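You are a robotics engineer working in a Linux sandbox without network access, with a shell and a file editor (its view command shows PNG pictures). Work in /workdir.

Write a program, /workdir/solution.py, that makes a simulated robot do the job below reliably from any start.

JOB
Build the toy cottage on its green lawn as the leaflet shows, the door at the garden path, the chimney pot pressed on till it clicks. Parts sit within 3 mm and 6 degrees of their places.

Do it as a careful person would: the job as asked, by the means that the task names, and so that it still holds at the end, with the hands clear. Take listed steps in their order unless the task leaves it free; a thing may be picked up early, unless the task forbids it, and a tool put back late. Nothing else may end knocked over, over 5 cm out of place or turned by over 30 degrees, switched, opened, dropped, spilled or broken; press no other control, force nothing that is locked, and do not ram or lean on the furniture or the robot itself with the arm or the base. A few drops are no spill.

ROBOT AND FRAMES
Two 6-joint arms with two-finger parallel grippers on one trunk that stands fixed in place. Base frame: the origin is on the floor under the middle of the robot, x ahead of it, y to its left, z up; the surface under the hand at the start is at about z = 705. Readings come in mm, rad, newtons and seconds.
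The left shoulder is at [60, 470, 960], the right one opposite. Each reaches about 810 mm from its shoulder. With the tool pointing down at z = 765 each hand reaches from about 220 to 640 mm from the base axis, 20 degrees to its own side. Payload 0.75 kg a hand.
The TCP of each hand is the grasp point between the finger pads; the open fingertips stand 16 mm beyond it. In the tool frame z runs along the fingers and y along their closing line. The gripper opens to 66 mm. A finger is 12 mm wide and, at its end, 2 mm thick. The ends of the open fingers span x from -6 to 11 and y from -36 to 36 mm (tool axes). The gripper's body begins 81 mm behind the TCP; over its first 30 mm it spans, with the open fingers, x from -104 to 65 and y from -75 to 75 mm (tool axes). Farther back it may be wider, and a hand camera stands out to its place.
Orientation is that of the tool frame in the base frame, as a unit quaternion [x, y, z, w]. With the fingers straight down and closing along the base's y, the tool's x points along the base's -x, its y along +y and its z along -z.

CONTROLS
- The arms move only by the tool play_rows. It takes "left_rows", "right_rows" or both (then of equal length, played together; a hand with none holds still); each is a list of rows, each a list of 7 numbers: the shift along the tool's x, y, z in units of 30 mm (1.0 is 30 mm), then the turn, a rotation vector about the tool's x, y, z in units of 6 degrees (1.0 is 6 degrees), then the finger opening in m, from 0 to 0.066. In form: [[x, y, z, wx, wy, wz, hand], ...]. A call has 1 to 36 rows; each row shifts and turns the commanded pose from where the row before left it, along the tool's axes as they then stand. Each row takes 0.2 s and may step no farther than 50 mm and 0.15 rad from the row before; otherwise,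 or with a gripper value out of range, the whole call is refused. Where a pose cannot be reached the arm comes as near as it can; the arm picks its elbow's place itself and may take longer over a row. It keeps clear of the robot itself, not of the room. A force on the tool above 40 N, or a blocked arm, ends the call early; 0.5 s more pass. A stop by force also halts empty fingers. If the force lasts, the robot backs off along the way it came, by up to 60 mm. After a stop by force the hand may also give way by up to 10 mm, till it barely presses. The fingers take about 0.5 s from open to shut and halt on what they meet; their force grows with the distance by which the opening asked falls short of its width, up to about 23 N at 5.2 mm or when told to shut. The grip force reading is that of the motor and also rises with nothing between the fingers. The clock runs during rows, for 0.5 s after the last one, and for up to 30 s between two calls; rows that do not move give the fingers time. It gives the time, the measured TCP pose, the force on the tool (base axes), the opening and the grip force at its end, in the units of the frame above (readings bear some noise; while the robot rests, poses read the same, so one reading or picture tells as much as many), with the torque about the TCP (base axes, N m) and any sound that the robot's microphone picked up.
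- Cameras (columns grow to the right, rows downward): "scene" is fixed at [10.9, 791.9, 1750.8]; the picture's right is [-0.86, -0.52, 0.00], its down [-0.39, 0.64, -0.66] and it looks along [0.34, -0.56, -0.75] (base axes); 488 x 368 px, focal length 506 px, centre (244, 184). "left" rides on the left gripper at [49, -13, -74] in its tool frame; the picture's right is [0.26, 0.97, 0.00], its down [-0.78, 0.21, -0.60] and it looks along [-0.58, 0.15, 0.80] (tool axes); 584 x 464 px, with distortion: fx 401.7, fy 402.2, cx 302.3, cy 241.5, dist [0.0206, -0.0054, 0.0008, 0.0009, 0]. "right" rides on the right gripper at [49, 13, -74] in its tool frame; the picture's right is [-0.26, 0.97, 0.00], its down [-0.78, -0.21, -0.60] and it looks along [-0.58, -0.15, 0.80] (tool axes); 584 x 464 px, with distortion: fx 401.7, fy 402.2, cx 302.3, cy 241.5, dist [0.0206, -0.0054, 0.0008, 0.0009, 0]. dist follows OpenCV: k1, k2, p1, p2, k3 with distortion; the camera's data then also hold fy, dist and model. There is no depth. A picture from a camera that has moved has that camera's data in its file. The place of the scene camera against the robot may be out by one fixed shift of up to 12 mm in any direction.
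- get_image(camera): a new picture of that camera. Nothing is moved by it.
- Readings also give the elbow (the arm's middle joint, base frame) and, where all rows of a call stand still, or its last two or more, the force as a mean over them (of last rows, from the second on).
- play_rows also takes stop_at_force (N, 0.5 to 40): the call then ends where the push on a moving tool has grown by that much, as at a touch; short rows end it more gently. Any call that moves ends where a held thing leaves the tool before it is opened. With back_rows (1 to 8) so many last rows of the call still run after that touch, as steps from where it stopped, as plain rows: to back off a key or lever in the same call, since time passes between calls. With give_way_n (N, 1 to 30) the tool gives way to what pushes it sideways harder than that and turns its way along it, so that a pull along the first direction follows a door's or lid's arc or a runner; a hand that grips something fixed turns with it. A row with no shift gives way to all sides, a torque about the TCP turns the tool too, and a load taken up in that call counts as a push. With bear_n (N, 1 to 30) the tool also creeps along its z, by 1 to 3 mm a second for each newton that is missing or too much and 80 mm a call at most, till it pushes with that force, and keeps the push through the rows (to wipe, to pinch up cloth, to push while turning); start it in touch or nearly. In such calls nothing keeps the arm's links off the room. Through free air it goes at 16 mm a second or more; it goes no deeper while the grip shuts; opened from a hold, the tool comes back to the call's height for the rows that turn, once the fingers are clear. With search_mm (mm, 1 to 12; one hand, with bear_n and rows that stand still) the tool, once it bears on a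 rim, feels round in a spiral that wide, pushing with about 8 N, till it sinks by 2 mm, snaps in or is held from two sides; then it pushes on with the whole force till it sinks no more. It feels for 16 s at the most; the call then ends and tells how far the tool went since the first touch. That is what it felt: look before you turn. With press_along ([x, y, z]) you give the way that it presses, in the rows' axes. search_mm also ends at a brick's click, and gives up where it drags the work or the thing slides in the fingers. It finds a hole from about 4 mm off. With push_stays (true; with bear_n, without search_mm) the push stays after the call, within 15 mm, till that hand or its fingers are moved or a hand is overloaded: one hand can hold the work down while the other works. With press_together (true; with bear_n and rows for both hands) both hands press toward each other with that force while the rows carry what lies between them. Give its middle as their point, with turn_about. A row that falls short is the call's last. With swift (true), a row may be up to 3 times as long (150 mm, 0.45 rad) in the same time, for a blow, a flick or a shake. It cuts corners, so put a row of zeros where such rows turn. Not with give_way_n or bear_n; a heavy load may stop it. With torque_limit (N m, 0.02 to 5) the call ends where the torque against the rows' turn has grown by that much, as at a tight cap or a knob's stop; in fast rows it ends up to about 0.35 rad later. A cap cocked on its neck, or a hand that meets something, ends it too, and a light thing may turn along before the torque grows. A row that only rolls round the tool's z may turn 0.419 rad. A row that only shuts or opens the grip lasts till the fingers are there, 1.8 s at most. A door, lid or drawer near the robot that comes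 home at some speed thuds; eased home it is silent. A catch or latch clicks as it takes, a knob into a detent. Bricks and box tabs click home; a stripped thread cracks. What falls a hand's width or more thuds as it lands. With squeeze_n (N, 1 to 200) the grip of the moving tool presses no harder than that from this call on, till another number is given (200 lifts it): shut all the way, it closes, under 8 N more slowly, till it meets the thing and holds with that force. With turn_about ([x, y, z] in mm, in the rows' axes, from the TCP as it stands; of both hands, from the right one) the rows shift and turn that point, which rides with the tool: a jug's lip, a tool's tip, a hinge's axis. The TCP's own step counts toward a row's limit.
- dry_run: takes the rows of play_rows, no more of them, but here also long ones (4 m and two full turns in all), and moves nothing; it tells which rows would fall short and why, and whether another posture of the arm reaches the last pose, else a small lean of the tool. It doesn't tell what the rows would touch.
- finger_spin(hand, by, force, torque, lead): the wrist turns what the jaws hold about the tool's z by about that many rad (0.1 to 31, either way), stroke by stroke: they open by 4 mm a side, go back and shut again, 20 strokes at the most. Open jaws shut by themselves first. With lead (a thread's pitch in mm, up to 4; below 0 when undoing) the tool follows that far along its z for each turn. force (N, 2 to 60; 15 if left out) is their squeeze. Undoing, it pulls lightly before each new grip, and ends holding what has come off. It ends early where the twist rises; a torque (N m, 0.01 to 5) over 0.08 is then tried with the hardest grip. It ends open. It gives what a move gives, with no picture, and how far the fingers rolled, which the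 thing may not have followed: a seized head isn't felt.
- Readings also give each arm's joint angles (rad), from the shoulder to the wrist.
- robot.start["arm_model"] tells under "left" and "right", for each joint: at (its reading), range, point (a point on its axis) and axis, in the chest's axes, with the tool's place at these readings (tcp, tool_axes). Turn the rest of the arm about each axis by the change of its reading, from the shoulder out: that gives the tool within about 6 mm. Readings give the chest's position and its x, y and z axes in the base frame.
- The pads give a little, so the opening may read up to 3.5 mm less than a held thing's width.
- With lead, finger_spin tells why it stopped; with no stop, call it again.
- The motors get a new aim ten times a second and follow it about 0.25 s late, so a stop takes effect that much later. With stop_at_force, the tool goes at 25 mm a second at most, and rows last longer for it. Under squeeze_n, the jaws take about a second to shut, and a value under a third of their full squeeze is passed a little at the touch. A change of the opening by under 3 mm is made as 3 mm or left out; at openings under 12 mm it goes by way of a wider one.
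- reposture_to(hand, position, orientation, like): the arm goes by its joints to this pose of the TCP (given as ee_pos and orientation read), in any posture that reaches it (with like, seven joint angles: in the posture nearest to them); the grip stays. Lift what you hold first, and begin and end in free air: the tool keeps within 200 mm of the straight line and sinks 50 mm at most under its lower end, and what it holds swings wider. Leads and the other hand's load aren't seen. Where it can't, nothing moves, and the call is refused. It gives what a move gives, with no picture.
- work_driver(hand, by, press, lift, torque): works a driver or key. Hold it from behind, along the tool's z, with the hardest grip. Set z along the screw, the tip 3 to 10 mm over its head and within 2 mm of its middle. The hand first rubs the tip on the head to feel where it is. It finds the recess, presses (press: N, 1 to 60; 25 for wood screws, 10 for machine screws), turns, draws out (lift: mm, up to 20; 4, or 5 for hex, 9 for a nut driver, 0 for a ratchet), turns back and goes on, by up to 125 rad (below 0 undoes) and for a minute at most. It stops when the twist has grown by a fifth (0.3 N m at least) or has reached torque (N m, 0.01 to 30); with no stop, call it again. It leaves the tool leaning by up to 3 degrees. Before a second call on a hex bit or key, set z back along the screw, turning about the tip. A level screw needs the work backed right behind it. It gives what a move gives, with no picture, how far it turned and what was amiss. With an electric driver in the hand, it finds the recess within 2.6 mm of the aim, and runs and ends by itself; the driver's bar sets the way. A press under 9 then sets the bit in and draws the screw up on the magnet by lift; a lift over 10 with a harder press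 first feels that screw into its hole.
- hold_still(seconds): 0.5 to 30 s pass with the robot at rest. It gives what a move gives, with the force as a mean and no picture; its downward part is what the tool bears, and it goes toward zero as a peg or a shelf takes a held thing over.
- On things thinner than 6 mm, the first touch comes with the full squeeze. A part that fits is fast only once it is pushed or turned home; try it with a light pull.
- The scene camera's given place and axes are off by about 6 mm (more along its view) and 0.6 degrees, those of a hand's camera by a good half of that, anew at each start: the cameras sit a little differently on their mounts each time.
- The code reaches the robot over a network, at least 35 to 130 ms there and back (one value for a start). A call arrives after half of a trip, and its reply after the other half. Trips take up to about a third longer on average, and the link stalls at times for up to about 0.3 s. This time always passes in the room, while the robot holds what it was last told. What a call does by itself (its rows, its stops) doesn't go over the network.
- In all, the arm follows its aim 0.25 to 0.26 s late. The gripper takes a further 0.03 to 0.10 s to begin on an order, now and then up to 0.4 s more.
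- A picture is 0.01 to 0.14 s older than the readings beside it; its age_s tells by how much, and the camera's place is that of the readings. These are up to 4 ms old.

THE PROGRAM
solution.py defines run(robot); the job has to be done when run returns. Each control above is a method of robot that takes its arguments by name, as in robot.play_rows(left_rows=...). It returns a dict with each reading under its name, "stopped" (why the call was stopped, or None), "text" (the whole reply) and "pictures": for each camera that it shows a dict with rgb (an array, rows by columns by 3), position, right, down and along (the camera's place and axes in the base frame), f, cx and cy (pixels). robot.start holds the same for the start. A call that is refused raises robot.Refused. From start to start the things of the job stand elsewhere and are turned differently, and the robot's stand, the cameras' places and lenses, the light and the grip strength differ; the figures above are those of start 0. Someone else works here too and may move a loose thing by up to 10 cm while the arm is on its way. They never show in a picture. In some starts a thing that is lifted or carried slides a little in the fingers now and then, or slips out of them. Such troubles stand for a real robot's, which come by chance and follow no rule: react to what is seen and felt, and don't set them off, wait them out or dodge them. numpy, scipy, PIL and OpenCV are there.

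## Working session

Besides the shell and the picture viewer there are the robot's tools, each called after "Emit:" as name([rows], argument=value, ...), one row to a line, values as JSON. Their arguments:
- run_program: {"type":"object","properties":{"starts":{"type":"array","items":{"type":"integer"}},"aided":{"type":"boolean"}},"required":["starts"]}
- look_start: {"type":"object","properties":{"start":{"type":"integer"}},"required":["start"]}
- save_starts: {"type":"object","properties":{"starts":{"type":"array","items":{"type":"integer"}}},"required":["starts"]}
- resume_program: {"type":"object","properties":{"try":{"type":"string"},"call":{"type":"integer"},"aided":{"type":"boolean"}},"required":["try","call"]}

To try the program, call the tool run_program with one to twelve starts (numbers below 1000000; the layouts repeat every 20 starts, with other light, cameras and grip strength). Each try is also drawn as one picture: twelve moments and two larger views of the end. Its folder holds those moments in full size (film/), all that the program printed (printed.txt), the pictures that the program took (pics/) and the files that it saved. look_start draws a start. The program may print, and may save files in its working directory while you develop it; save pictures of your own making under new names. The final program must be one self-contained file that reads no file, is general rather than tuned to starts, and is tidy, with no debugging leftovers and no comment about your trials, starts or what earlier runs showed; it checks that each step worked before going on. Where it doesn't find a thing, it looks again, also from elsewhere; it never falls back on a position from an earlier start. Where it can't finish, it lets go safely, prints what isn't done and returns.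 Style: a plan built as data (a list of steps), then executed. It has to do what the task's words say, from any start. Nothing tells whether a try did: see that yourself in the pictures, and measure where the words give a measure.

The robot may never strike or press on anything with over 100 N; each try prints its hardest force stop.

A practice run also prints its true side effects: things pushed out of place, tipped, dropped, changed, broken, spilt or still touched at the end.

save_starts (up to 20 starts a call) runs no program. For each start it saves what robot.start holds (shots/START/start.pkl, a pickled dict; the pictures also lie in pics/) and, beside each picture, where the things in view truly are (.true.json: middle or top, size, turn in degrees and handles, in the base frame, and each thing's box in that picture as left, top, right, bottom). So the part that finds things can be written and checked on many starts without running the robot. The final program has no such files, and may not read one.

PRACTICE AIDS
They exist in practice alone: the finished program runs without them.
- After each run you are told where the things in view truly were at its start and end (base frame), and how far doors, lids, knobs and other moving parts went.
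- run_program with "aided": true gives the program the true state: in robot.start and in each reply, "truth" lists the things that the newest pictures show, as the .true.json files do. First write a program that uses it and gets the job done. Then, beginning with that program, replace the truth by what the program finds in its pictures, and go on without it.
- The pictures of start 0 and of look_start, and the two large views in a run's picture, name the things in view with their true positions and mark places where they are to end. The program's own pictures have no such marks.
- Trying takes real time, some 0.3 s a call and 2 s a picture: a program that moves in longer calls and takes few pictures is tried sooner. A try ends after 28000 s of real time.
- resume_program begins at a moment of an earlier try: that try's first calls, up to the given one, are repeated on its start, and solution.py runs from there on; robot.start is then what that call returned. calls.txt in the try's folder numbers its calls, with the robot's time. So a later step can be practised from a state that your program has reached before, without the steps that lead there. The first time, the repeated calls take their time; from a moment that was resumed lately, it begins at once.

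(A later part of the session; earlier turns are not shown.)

```bash
cd /workdir; ls runs/002_start1 runs/002_start1/pics | head -80; cat runs/002_start1/printed.txt | cut -c1-400; head -20 runs/002_start1/calls.txt | cut -c1-300
```

```text
runs/002_start1:
calls.txt
film
film.png
log.pkl
pics
printed.txt
solution.py

runs/002_start1/pics:
000_left.json
000_left.png
000_right.json
000_right.png
000_scene.json
000_scene.png
007_left.json
007_left.png
009_left.json
009_left.png
011_left.json
011_left.png
013_left.json
013_left.png
016_left.json
016_left.png
018_left.json
018_left.png
019_left.json
019_left.png
023_left.json
023_left.png
025_left.json
025_left.png
027_left.json
027_left.png
031_left.json
031_left.png
033_left.json
033_left.png
037_left.json
037_left.png
039_left.json
039_left.png
043_right.json
043_right.png
045_right.json
045_right.png
047_right.json
047_right.png
050_right.json
050_right.png
052_right.json
052_right.png
056_right.json
056_right.png
058_right.json
058_right.png
061_right.json
061_right.png
[{'name': 'cottage lawn', 'centre': [355.0, 84.0, 716.0], 'size': [190.0, 170.0, 22.0], 'yaw': -83.0, 'tilt': 0, 'foot_top_z': [705.0, 727.0]}, {'name': 'grooved corner post', 'centre': [253.0, 271.0, 760.0], 'size': [20.0, 20.0, 99.0], 'yaw': -93.0, 'tilt': 0, 'foot_top_z': [711.0, 810.0]}, {'name': 'grooved corner post', 'centre': [305.0, 268.0, 760.0], 'size': [20.0, 20.0, 99.0], 'yaw': -93.0, 
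zero left t 0.8 cmd [ 369.1  374.5 1018.2] err [-0.1  0.1  0. ] rot [0. 0. 0.] F [3.5, -0.2, 2.1] op 65.9 None q [0.3, -0.101, 0.0, 1.827, -0.002, 1.424, 0.298]
zero left t 1.7 cmd [ 369.1  374.5 1018.2] err [-0.1  0.1 -0.1] rot [0. 0. 0.] F [2.4, 0.6, 1.8] op 65.9 None q [0.3, -0.101, 0.0, 1.827, -0.002, 1.424, 0.298]
zero left t 2.5 cmd [ 369.1  374.5 1018.2] err [-0.2  0.1 -0.1] rot [0. 0. 0.] F [2.9, 0.1, 1.3] op 65.9 None q [0.3, -0.101, 0.0, 1.829, -0.002, 1.424, 0.298]
clock: 2.5
left_ee_pos: [368.9, 374.6, 1018.1]
left_orientation: [0.001, 1.0, 0.002, -0.004]
left_ft_force: [2.9, 0.1, 1.3]
left_mean force: [2.65, -0.25, 2.05]
left_moment: [0.07, 0.34, -0.02]
left_opening: 65.9
left_gripper_force: 0.1
left_joint angles: [0.3, -0.101, 0.0, 1.829, -0.002, 1.424, 0.298]
left_elbow: [88.0, 461.3, 1264.0]
right_ee_pos: [353.7, -7.2, 971.0]
right_orientation: [0.0, 1.0, -0.008, -0.003]
right_ft_force: [-7.5, -13.3, -5.8]
right_mean force: [-8.74, -13.99, -5.98]
right_moment: [0.3, -0.07, 0.01]
right_opening: 65.9
right_gripper_force: 0.0
right_joint angles: [1.005, 0.785, 0.0, 0.649, -0.002, 1.724, 1.004]
right_elbow: [196.0, -254.9, 1130.0]
left joints allow a turn about the tool's z of: [3.316, -2.618]
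chest position: [-0.1, -0.1, 960.1]
chest axes: [[1.0, 0.0, 0.0], [0.0, 1.0, 0.0], [0.0, 0.0, 1.0]]
dict_keys(['stopped', 'text', 'clock', 'left_ee_pos', 'left_orientation', 'left_ft_force', 'left_mean force', 'left_moment', 'left_opening', 'left_gripper_force', 'left_joint angles', 'left_elbow', 'right_ee_pos', 'right_orientation', 'right_ft_force', 'right_mean force', 'right_moment', 'right_opening', 'right_gripper_force', 'right_joint angles', 'right_elbow', "left joints allow a turn about th
 right t 4.1 cmd [ 350. -200. 1000.] err [ 0.1  1.3 -4.1] rot [-0.46  0.8   0.  ] F [9.8, 10.5, 3.8] op 65.9 None q [0.75, 0.155, 0.0, 1.59, 0.003, 1.414, 0.749]
leaflet left t 5.9 cmd [569.45 277.99 964.54] err [-5.15  1.61 -1.44] rot [0.34 0.76 0.07] F [-12.1, 6.4, -0.7] op 65.9 None q [0.426, 0.4, 0.0, 1.398, -0.215, 0.969, 0.515]
shot 1 leaflet
leaflet left t 7.5 cmd [497.45 277.99 844.54] err [ 0.05  1.81 -3.04] rot [0.6  0.76 0.48] F [9.0, -4.3, 0.1] op 65.9 None q [0.496, 0.401, 0.0, 1.854, -0.401, 0.553, 0.808]
shot 2 leaflet
leaflet left t 9.3 cmd [569.45 163.99 964.54] err [-2.75  1.41 -2.44] rot [ 0.29 -0.07  0.3 ] F [-15.3, 10.5, -3.4] op 65.9 None q [0.627, 0.618, 0.0, 1.042, -0.283, 1.14, 0.705]
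shot 3 leaflet
leaflet left t 10.8 cmd [497.45 163.99 844.54] err [ -2.05   4.21 -12.04] rot [1.23 1.21 0.27] F [11.3, -9.5, -3.4] op 65.9 None q [0.712, 0.588, 0.0, 1.55, -0.428, 0.744, 0.993]
shot 4 leaflet
leaflet left t 12.9 cmd [569.45  57.99 964.54] err [ -6.15  12.31 -10.34] rot [ 0.4  -0.18  0.32] F [-9.0, 9.9, -0.9] op 65.9 None q [0.764, 1.044, 0.0, 0.272, -0.305, 1.506, 0.738]
shot 5 leaflet
leaflet left t 14.6 cmd [497.45  57.99 844.54] err [ -8.25  14.11 -28.84] rot [1.93 1.35 0.31] F [13.7, -15.5, -4.5] op 65.9 None q [0.859, 0.822, 0.0, 1.168, -0.414, 0.941, 1.065]
shot 6 leaflet
shot 7 x
taken dict_keys(['stopped', 'text', 'taken', 'truth', 'pictures'])
 left t 16.9 cmd [330. 250. 950.] err [ -2.6   7.9 -17.5] rot [ 0.57  0.23 -0.34] F [8.0, -7.2, -1.0] op 65.9 None q [0.674, 0.038, 0.0, 1.963, -0.007, 1.15, 0.672]
posts left t 18.5 cmd [315.46 248.55 908.07] err [ -7.76  11.85 -10.17] rot [ 0.3  -0.93 -0.2 ] F [-10.8, 4.9, -1.4] op 65.9 None q [0.55, 0.309, 0.0, 1.806, 0.251, 1.478, 0.466]
shot 8 posts
posts left t 19.6 cmd [297.45 261.21 839.24] err [-4.65  9.39 -6.14] rot [ 0.13 -0.93 -0.39] F [2.1, -1.6, 4.7] op 65.9 None q [0.545, 0.389, 0.0, 1.944, 0.265, 1.264, 0.4]
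shot 9 posts
posts left t 21.5 cmd [261.5  256.64 834.26] err [ -6.1   12.46 -13.96] rot [0.8  0.46 0.34] F [8.3, -6.4, -4.8] op 65.9 None q [0.801, 0.112, 0.0, 2.34, -0.003, 0.705, 0.808]
shot 10 posts
 left t 23.3 cmd [330. 350. 950.] err [ -9.2  10.3 -18.7] rot [0.46 0.8  0.11] F [0.2, -0.8, -7.1] op 65.9 None q [0.4, -0.138, 0.0, 2.171, -0.003, 1.124, 0.401]
panels left t 24.7 cmd [261.72 395.12 822.27] err [-2.22  9.08 -7.47] rot [-0.34 -0.8   0.11] F [0.4, -2.1, 5.9] op 65.9 None q [0.318, -0.066, 0.0, 2.615, 0.002, 0.578, 0.318]
shot 11 panels
panels left t 26.4 cmd [296.46 390.55 868.07] err [ -7.56  10.65 -11.27] rot [-0.14 -0.93 -0.08] F [-9.2, 0.7, 0.7] op 65.9 None q [0.208, 0.204, 0.0, 2.143, 0.105, 1.295, 0.15]
shot 12 panels
 left t 28.3 cmd [330. 250. 950.] err [ -9.8  14.5 -21.1] rot [1.15 1.37 0.11] F [1.0, -0.2, -5.1] op 65.9 None q [0.668, 0.024, 0.0, 1.993, 0.0, 1.155, 0.668]
lawn left t 30.1 cmd [334.47  57.42 894.07] err [ -6.57  15.18 -14.07] rot [ 0.33 -0.68 -0.09] F [-11.9, 13.4, -0.4] op 65.9 None q [0.829, 0.771, 0.0, 1.068, 0.367, 1.663, 0.794]
shot 13 lawn
lawn left t 31.5 cmd [344.46  72.64 795.74] err [-6.56 13.06 -7.44] rot [ 0.14 -0.34  0.08] F [3.0, -3.4, 4.1] op 65.9 None q [0.796, 0.899, 0.0, 1.15, 0.363, 1.478, 0.689]
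shot 14 lawn
 left t 34.0 cmd [ 330.  300. 1000.] err [ -5.    9.3 -17.4] rot [0.23 0.46 0.  ] F [9.9, -6.9, 0.8] op 65.9 None q [0.545, -0.12, 0.0, 1.969, 0.002, 1.302, 0.543]
roof right t 35.8 cmd [ 285.47 -243.94  927.24] err [2.43 1.04 7.56] rot [ 1.06 -1.29 -0.05] F [1.0, 2.1, 3.1] op 65.9 None q [0.604, 0.218, 0.0, 1.799, 0.291, 1.539, 0.529]
shot 15 roof
roof right t 37.2 cmd [ 297.45 -262.21  829.24] err [2.45 4.51 9.06] rot [ 1.31 -0.68  0.01] F [2.8, 2.9, 4.2] op 65.9 None q [0.553, 0.405, 0.0, 1.895, 0.29, 1.29, 0.401]
shot 16 roof
roof right t 39.5 cmd [ 286.83 -241.45  818.23] err [ 0.37  1.45 -2.53] rot [0.44 0.81 0.06] F [8.9, 7.6, -5.6] op 65.9 None q [0.782, 0.223, 0.0, 2.19, 0.023, 0.733, 1.496]
shot 17 roof
roof right t 41.1 cmd [ 228.51 -170.51  824.54] err [ 0.89 -1.29  6.36] rot [ 1.24  0.03 -0.12] F [-2.9, -10.3, 2.5] op 65.9 None q [1.276, 0.33, 0.0, 2.021, -0.459, 1.016, 2.302]
shot 18 roof
roof right t 44.1 cmd [ 206.51 -345.49  824.54] err [ 7.39 43.59  1.66] rot [  0.47  -0.36 -21.52] F [3.7, 9.2, -1.8] op 65.9 None q [1.035, -0.199, 0.0, 2.813, -1.033, 0.272, 1.543]
shot 19 roof
 right t 46.4 cmd [ 330. -350.  900.] err [-8.6 -2.9  1.8] rot [  1.15  -0.58 -20.73] F [-10.1, -3.1, -1.4] op 65.9 None q [0.414, -0.096, 0.0, 2.241, 0.014, 0.977, 0.766]
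pot right t 48.0 cmd [ 323.73 -419.97  741.2 ] err [-24.43  10.27   3.5 ] rot [  1.5   -0.92 -21.09] F [3.4, 1.2, 5.5] op 65.9 None q [0.234, 0.302, 0.0, 2.513, 0.058, 0.302, 0.546]
shot 20 pot
pot right t 50.7 cmd [ 330.14 -443.13  741.2 ] err [-35.84  10.43   0.4 ] rot [  1.29   0.08 -20.85] F [6.0, 0.8, 0.1] op 65.9 None q [0.141, 0.307, 0.0, 2.534, 0.072, 0.297, -0.609]
shot 21 pot
pot right t 55.0 cmd [ 340.59 -402.84  741.2 ] err [-25.89   0.94   1.9 ] rot [  1.33  -0.23 -20.92] F [-5.3, -2.5, 2.3] op 65.9 None q [0.246, 0.337, 0.0, 2.443, 0.061, 0.351, 1.6]
shot 22 pot
1 0.8 s play_rows
2 1.7 s play_rows
3 2.5 s play_rows
4 4.1 s play_rows
5 5.9 s play_rows
6 6.1 s get_image
7 7.5 s play_rows
8 7.6 s get_image
9 9.3 s play_rows
10 9.4 s get_image
11 10.8 s play_rows
12 10.9 s get_image
13 12.9 s play_rows
14 13.0 s get_image
15 14.6 s play_rows
16 14.7 s get_image
17 14.8 s get_image
18 16.9 s play_rows
19 18.5 s play_rows
20 18.6 s get_image
```

View /workdir/runs/002_start1/film.png

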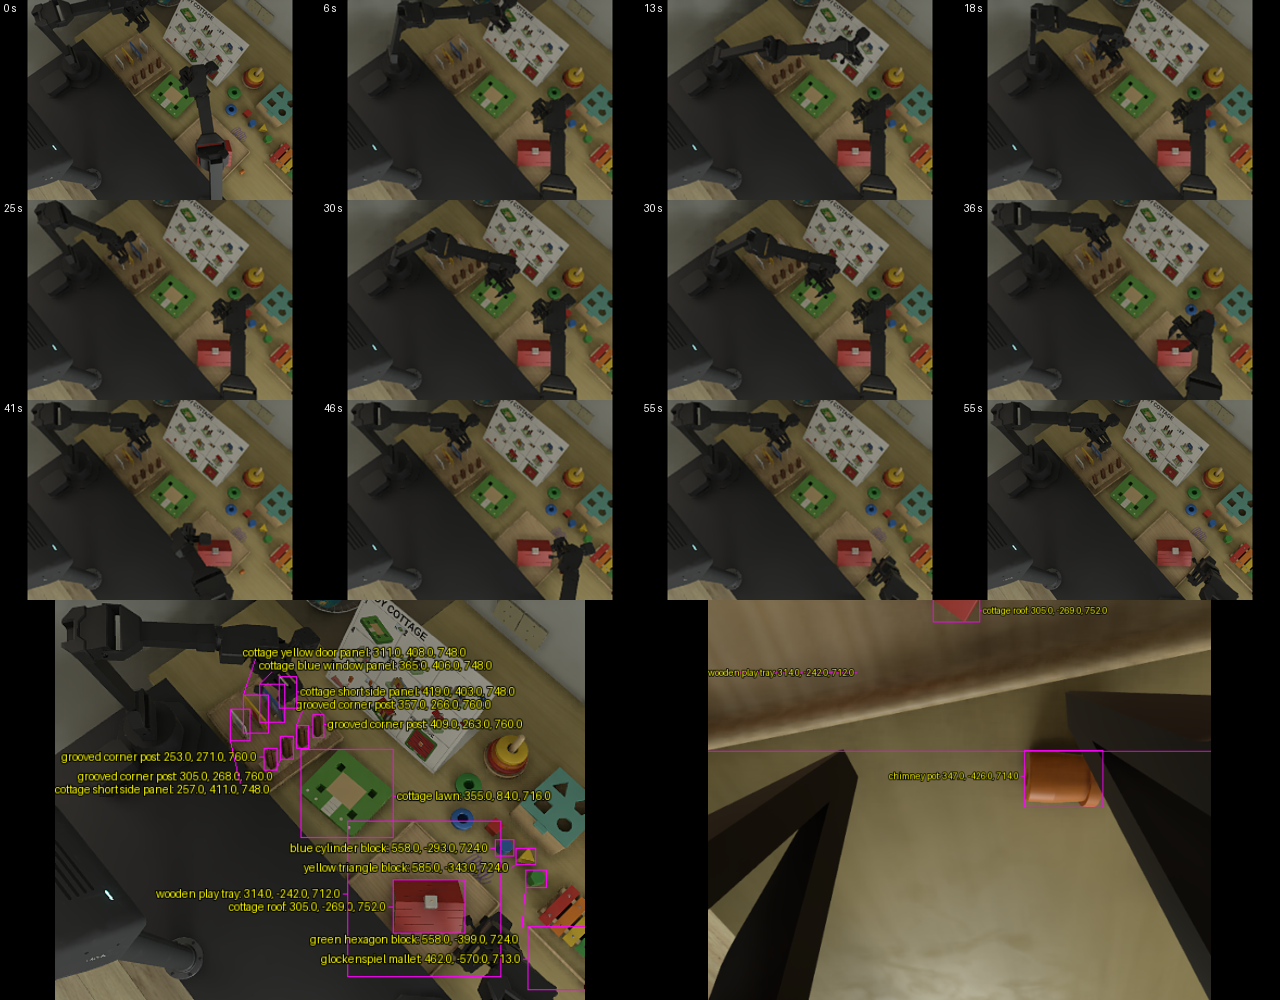

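```bash
cd /workdir; python3 - <<'E'
import cv2,glob,numpy as np
fs=sorted(glob.glob('runs/002_start1/pics/*.png'))[3:]
def m(fs,out,cols,sc,rot=False):
    ims=[cv2.resize(cv2.imread(f),None,fx=sc,fy=sc,interpolation=cv2.INTER_CUBIC) for f in fs]
    ims=[(255*(i/255.)**0.7).astype(np.uint8) for i in ims]
    if rot: ims=[i[::-1,::-1] for i in ims]
    while len(ims)%cols: ims.append(ims[0]*0)
    cv2.imwrite(out,np.vstack([np.hstack(ims[i:i+cols]) for i in range(0,len(ims),cols)]))
m(fs[:6],'v/a.png',3,1.15,True)
m(fs[7:14],'v/b.png',3,1.1)
m(fs[14:],'v/c.png',3,1.1)
E
```

```text
(no output)
```

View /workdir/v/a.png

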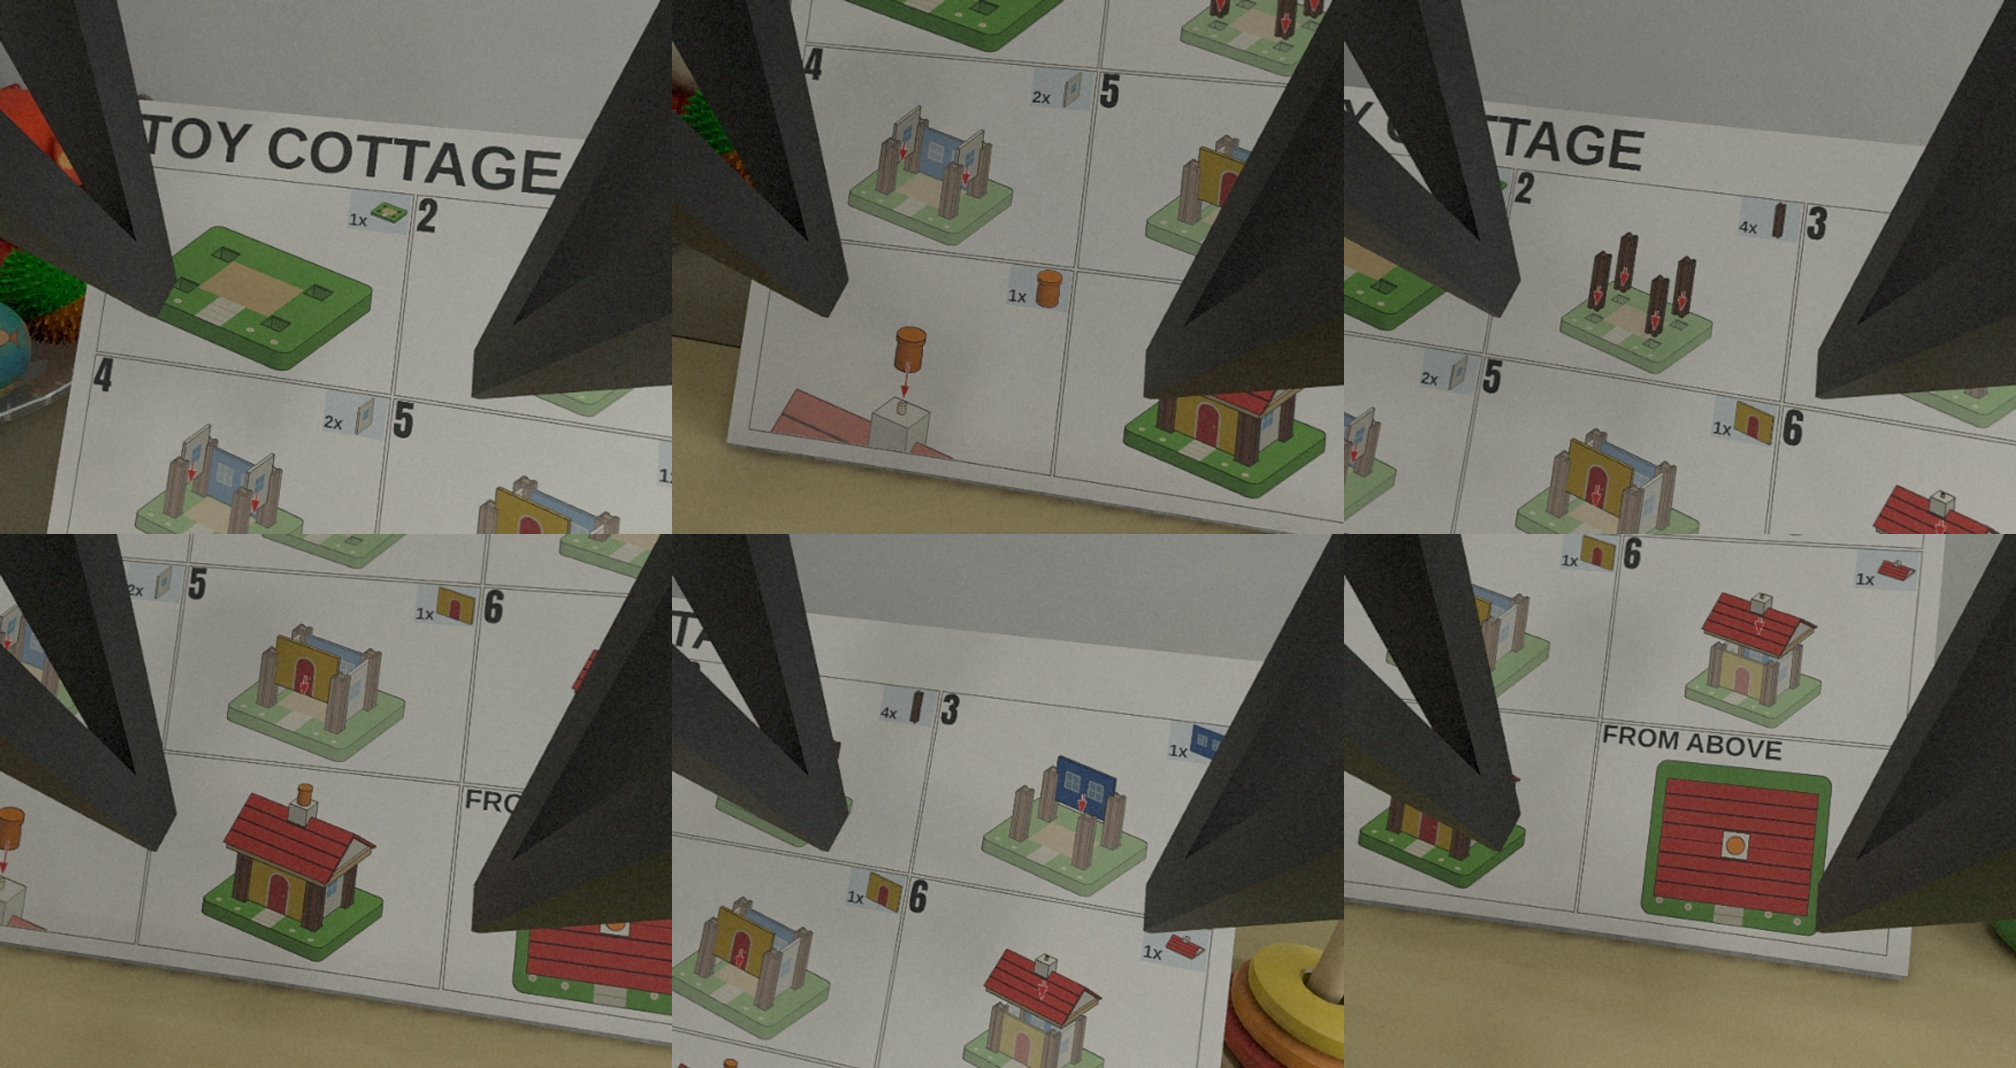

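View /workdir/v/b.png

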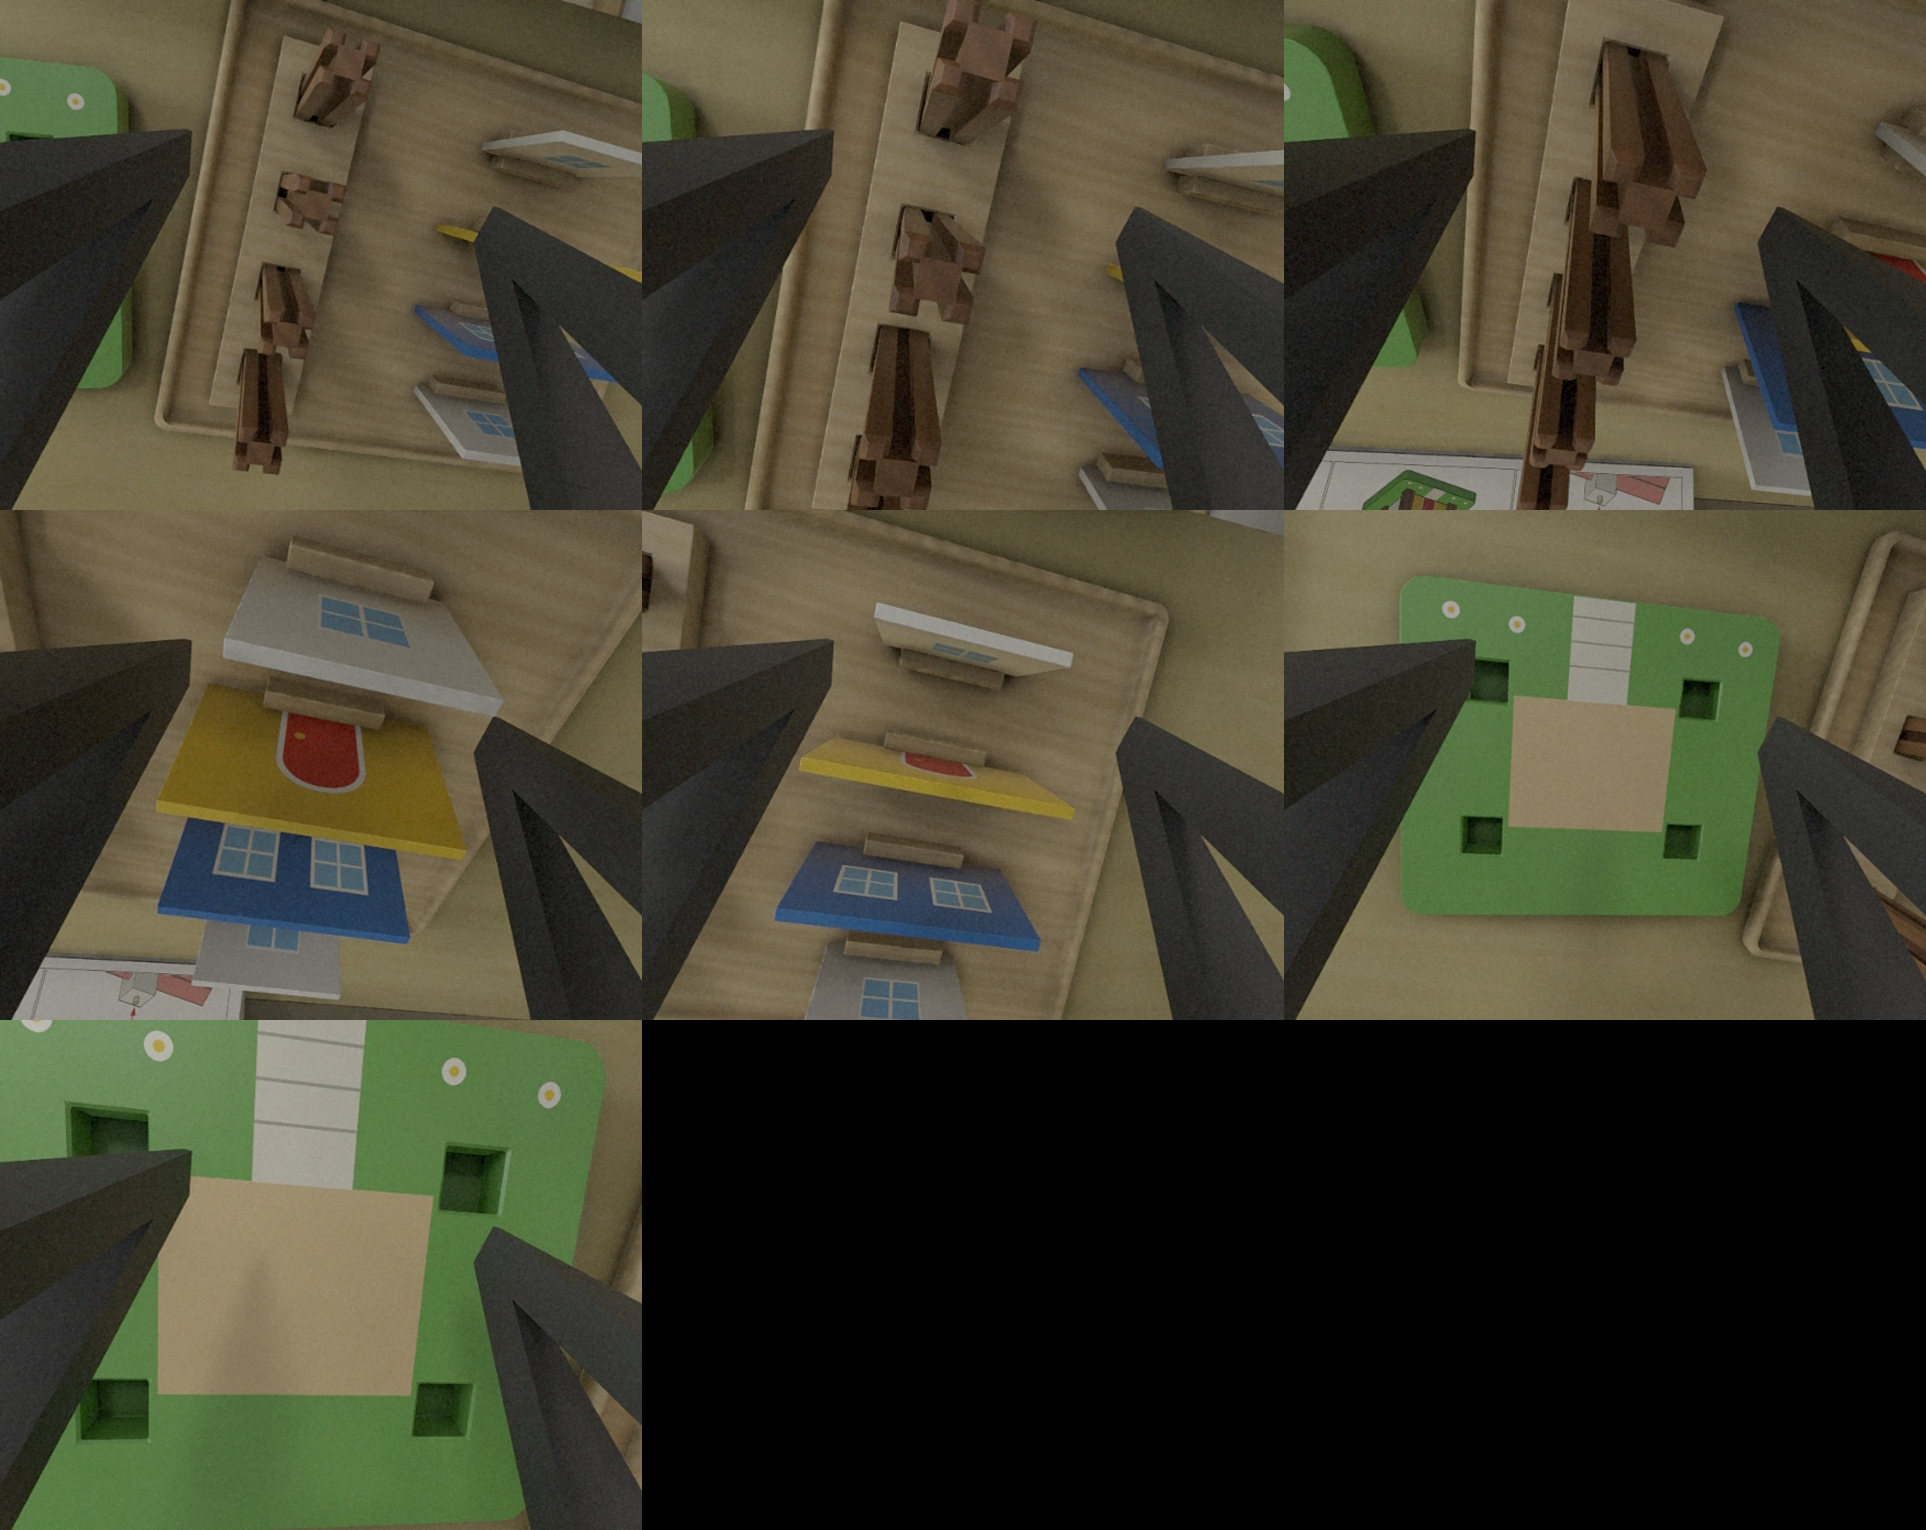

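View /workdir/v/c.png

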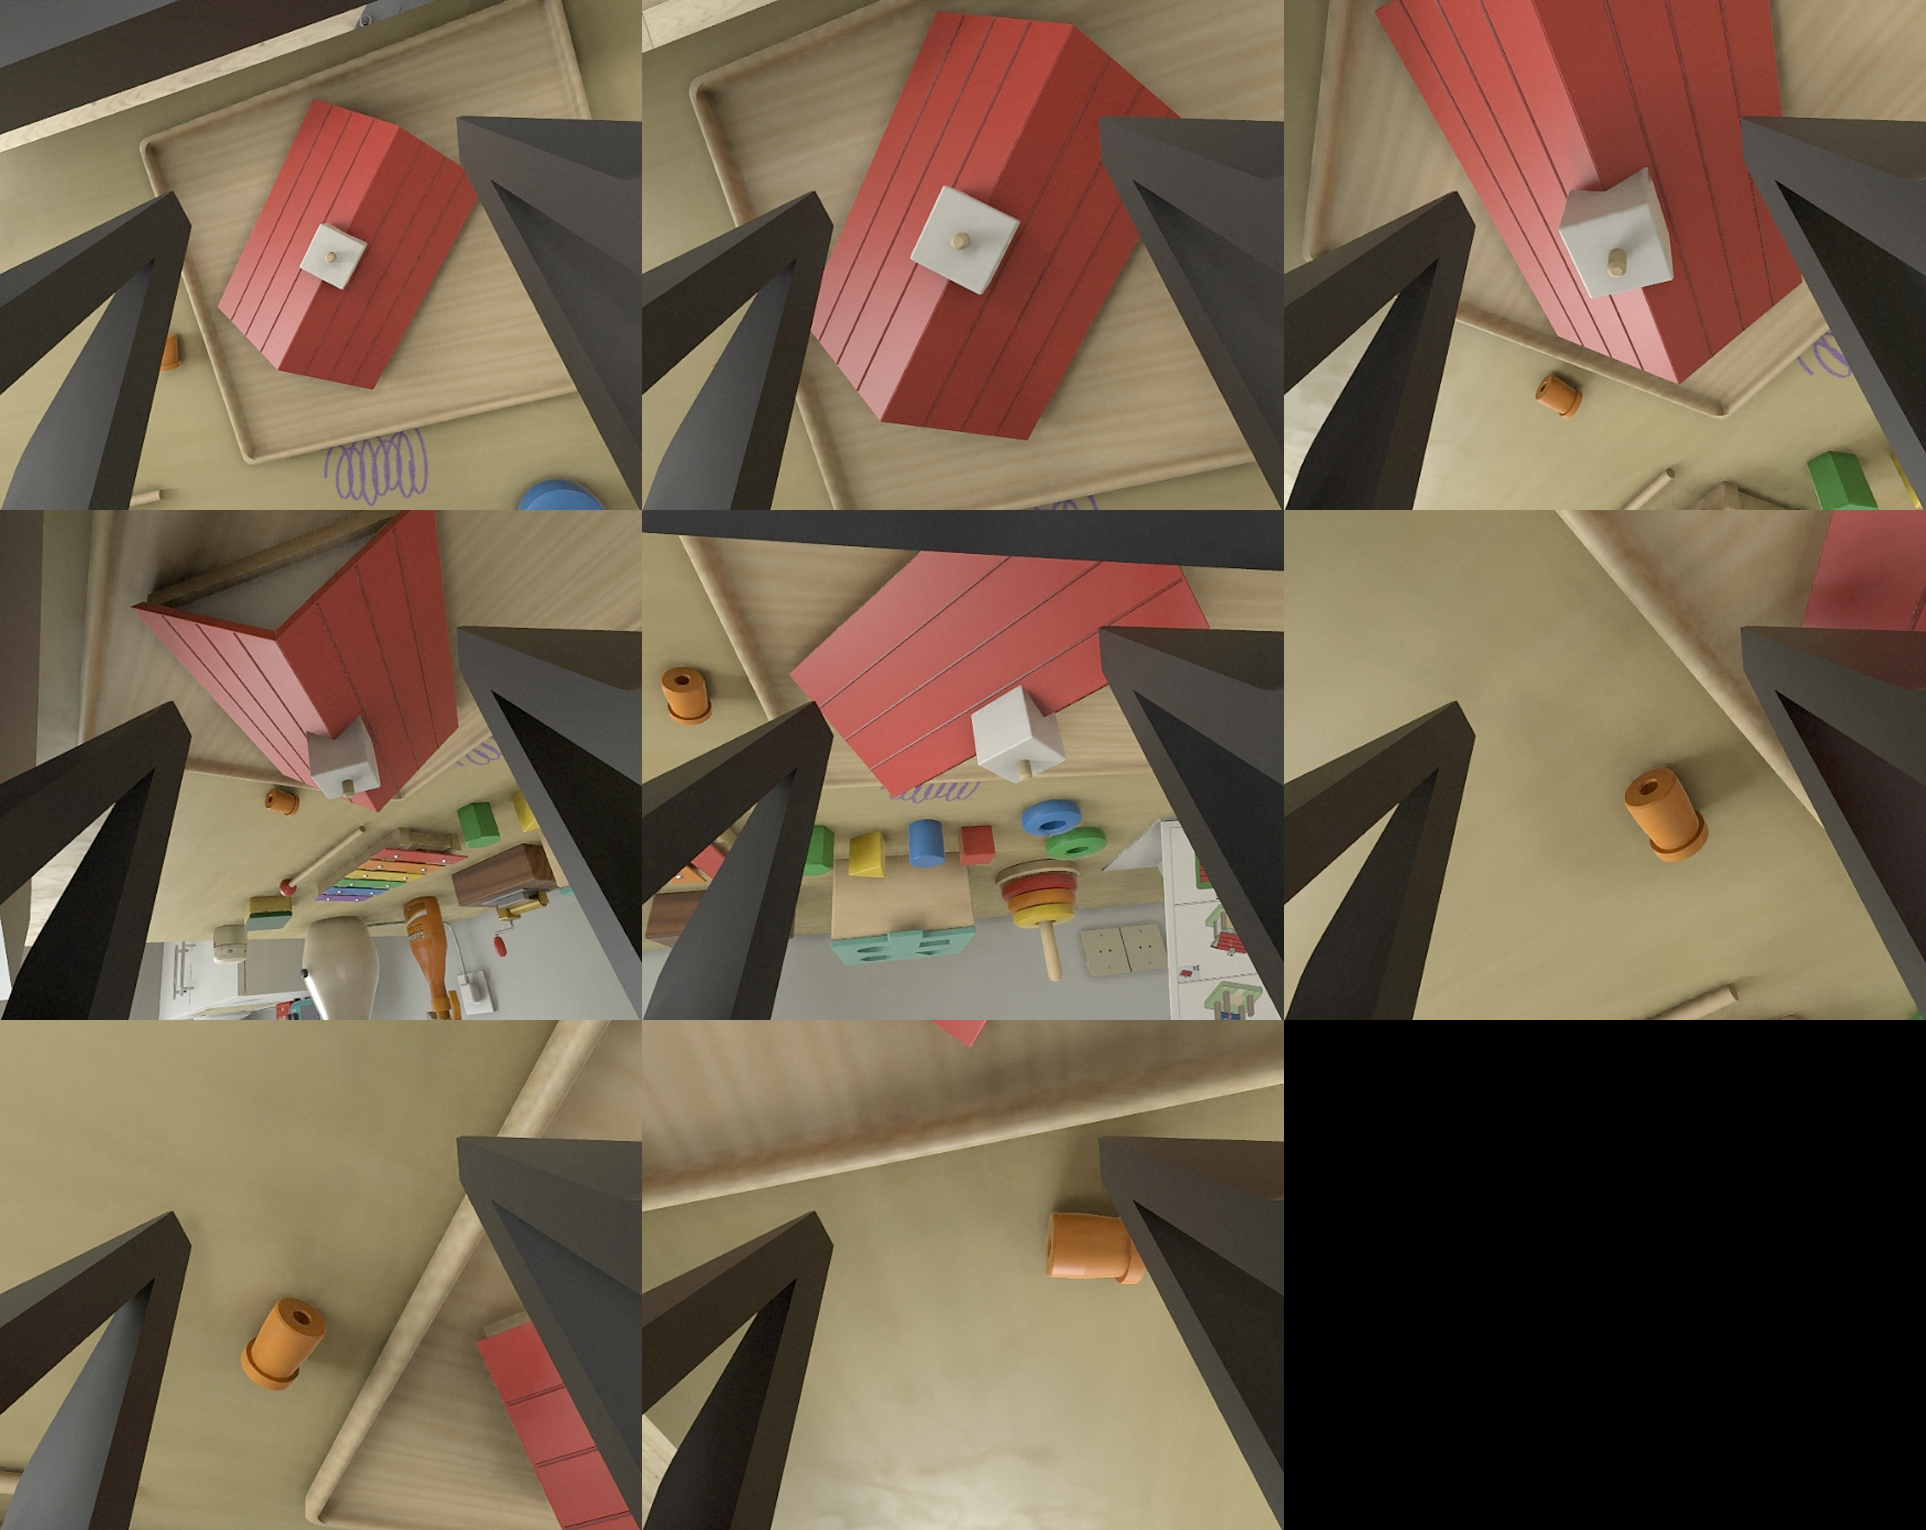

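```bash
cd /workdir; python3 - <<'E'
import cv2,glob,numpy as np
fs=sorted(glob.glob('runs/002_start1/pics/*.png'))[3:]
print(fs)
def crop(f,x0,y0,w,h,sc,g=0.6):
    i=cv2.imread(f)[y0:y0+h,x0:x0+w]
    i=cv2.resize(i,None,fx=sc,fy=sc,interpolation=cv2.INTER_CUBIC)
    return (255*(i/255.)**g).astype(np.uint8)
a=crop(fs[8],200,0,160,300,4); b=crop(fs[9],250,0,160,300,4); c=crop(fs[7],200,0,160,300,4)
cv2.imwrite('v/a.png',np.hstack([a,b,c]))
a=crop(fs[13],360,90,130,110,7); b=crop(fs[13],40,300,130,110,7)
c=crop(fs[16],220,140,150,128,6)[:770,:910]; d=crop(fs[19],280,220,130,110,7)
c=cv2.resize(c,(910,770))
cv2.imwrite('v/b.png',np.vstack([np.hstack([a,b]),np.hstack([c,d])]))
E
```

```text
['runs/002_start1/pics/007_left.png', 'runs/002_start1/pics/009_left.png', 'runs/002_start1/pics/011_left.png', 'runs/002_start1/pics/013_left.png', 'runs/002_start1/pics/016_left.png', 'runs/002_start1/pics/018_left.png', 'runs/002_start1/pics/019_left.png', 'runs/002_start1/pics/023_left.png', 'runs/002_start1/pics/025_left.png', 'runs/002_start1/pics/027_left.png', 'runs/002_start1/pics/031_left.png', 'runs/002_start1/pics/033_left.png', 'runs/002_start1/pics/037_left.png', 'runs/002_start1/pics/039_left.png', 'runs/002_start1/pics/043_right.png', 'runs/002_start1/pics/045_right.png', 'runs/002_start1/pics/047_right.png', 'runs/002_start1/pics/050_right.png', 'runs/002_start1/pics/052_right.png', 'runs/002_start1/pics/056_right.png', 'runs/002_start1/pics/058_right.png', 'runs/002_start1/pics/061_right.png']
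```

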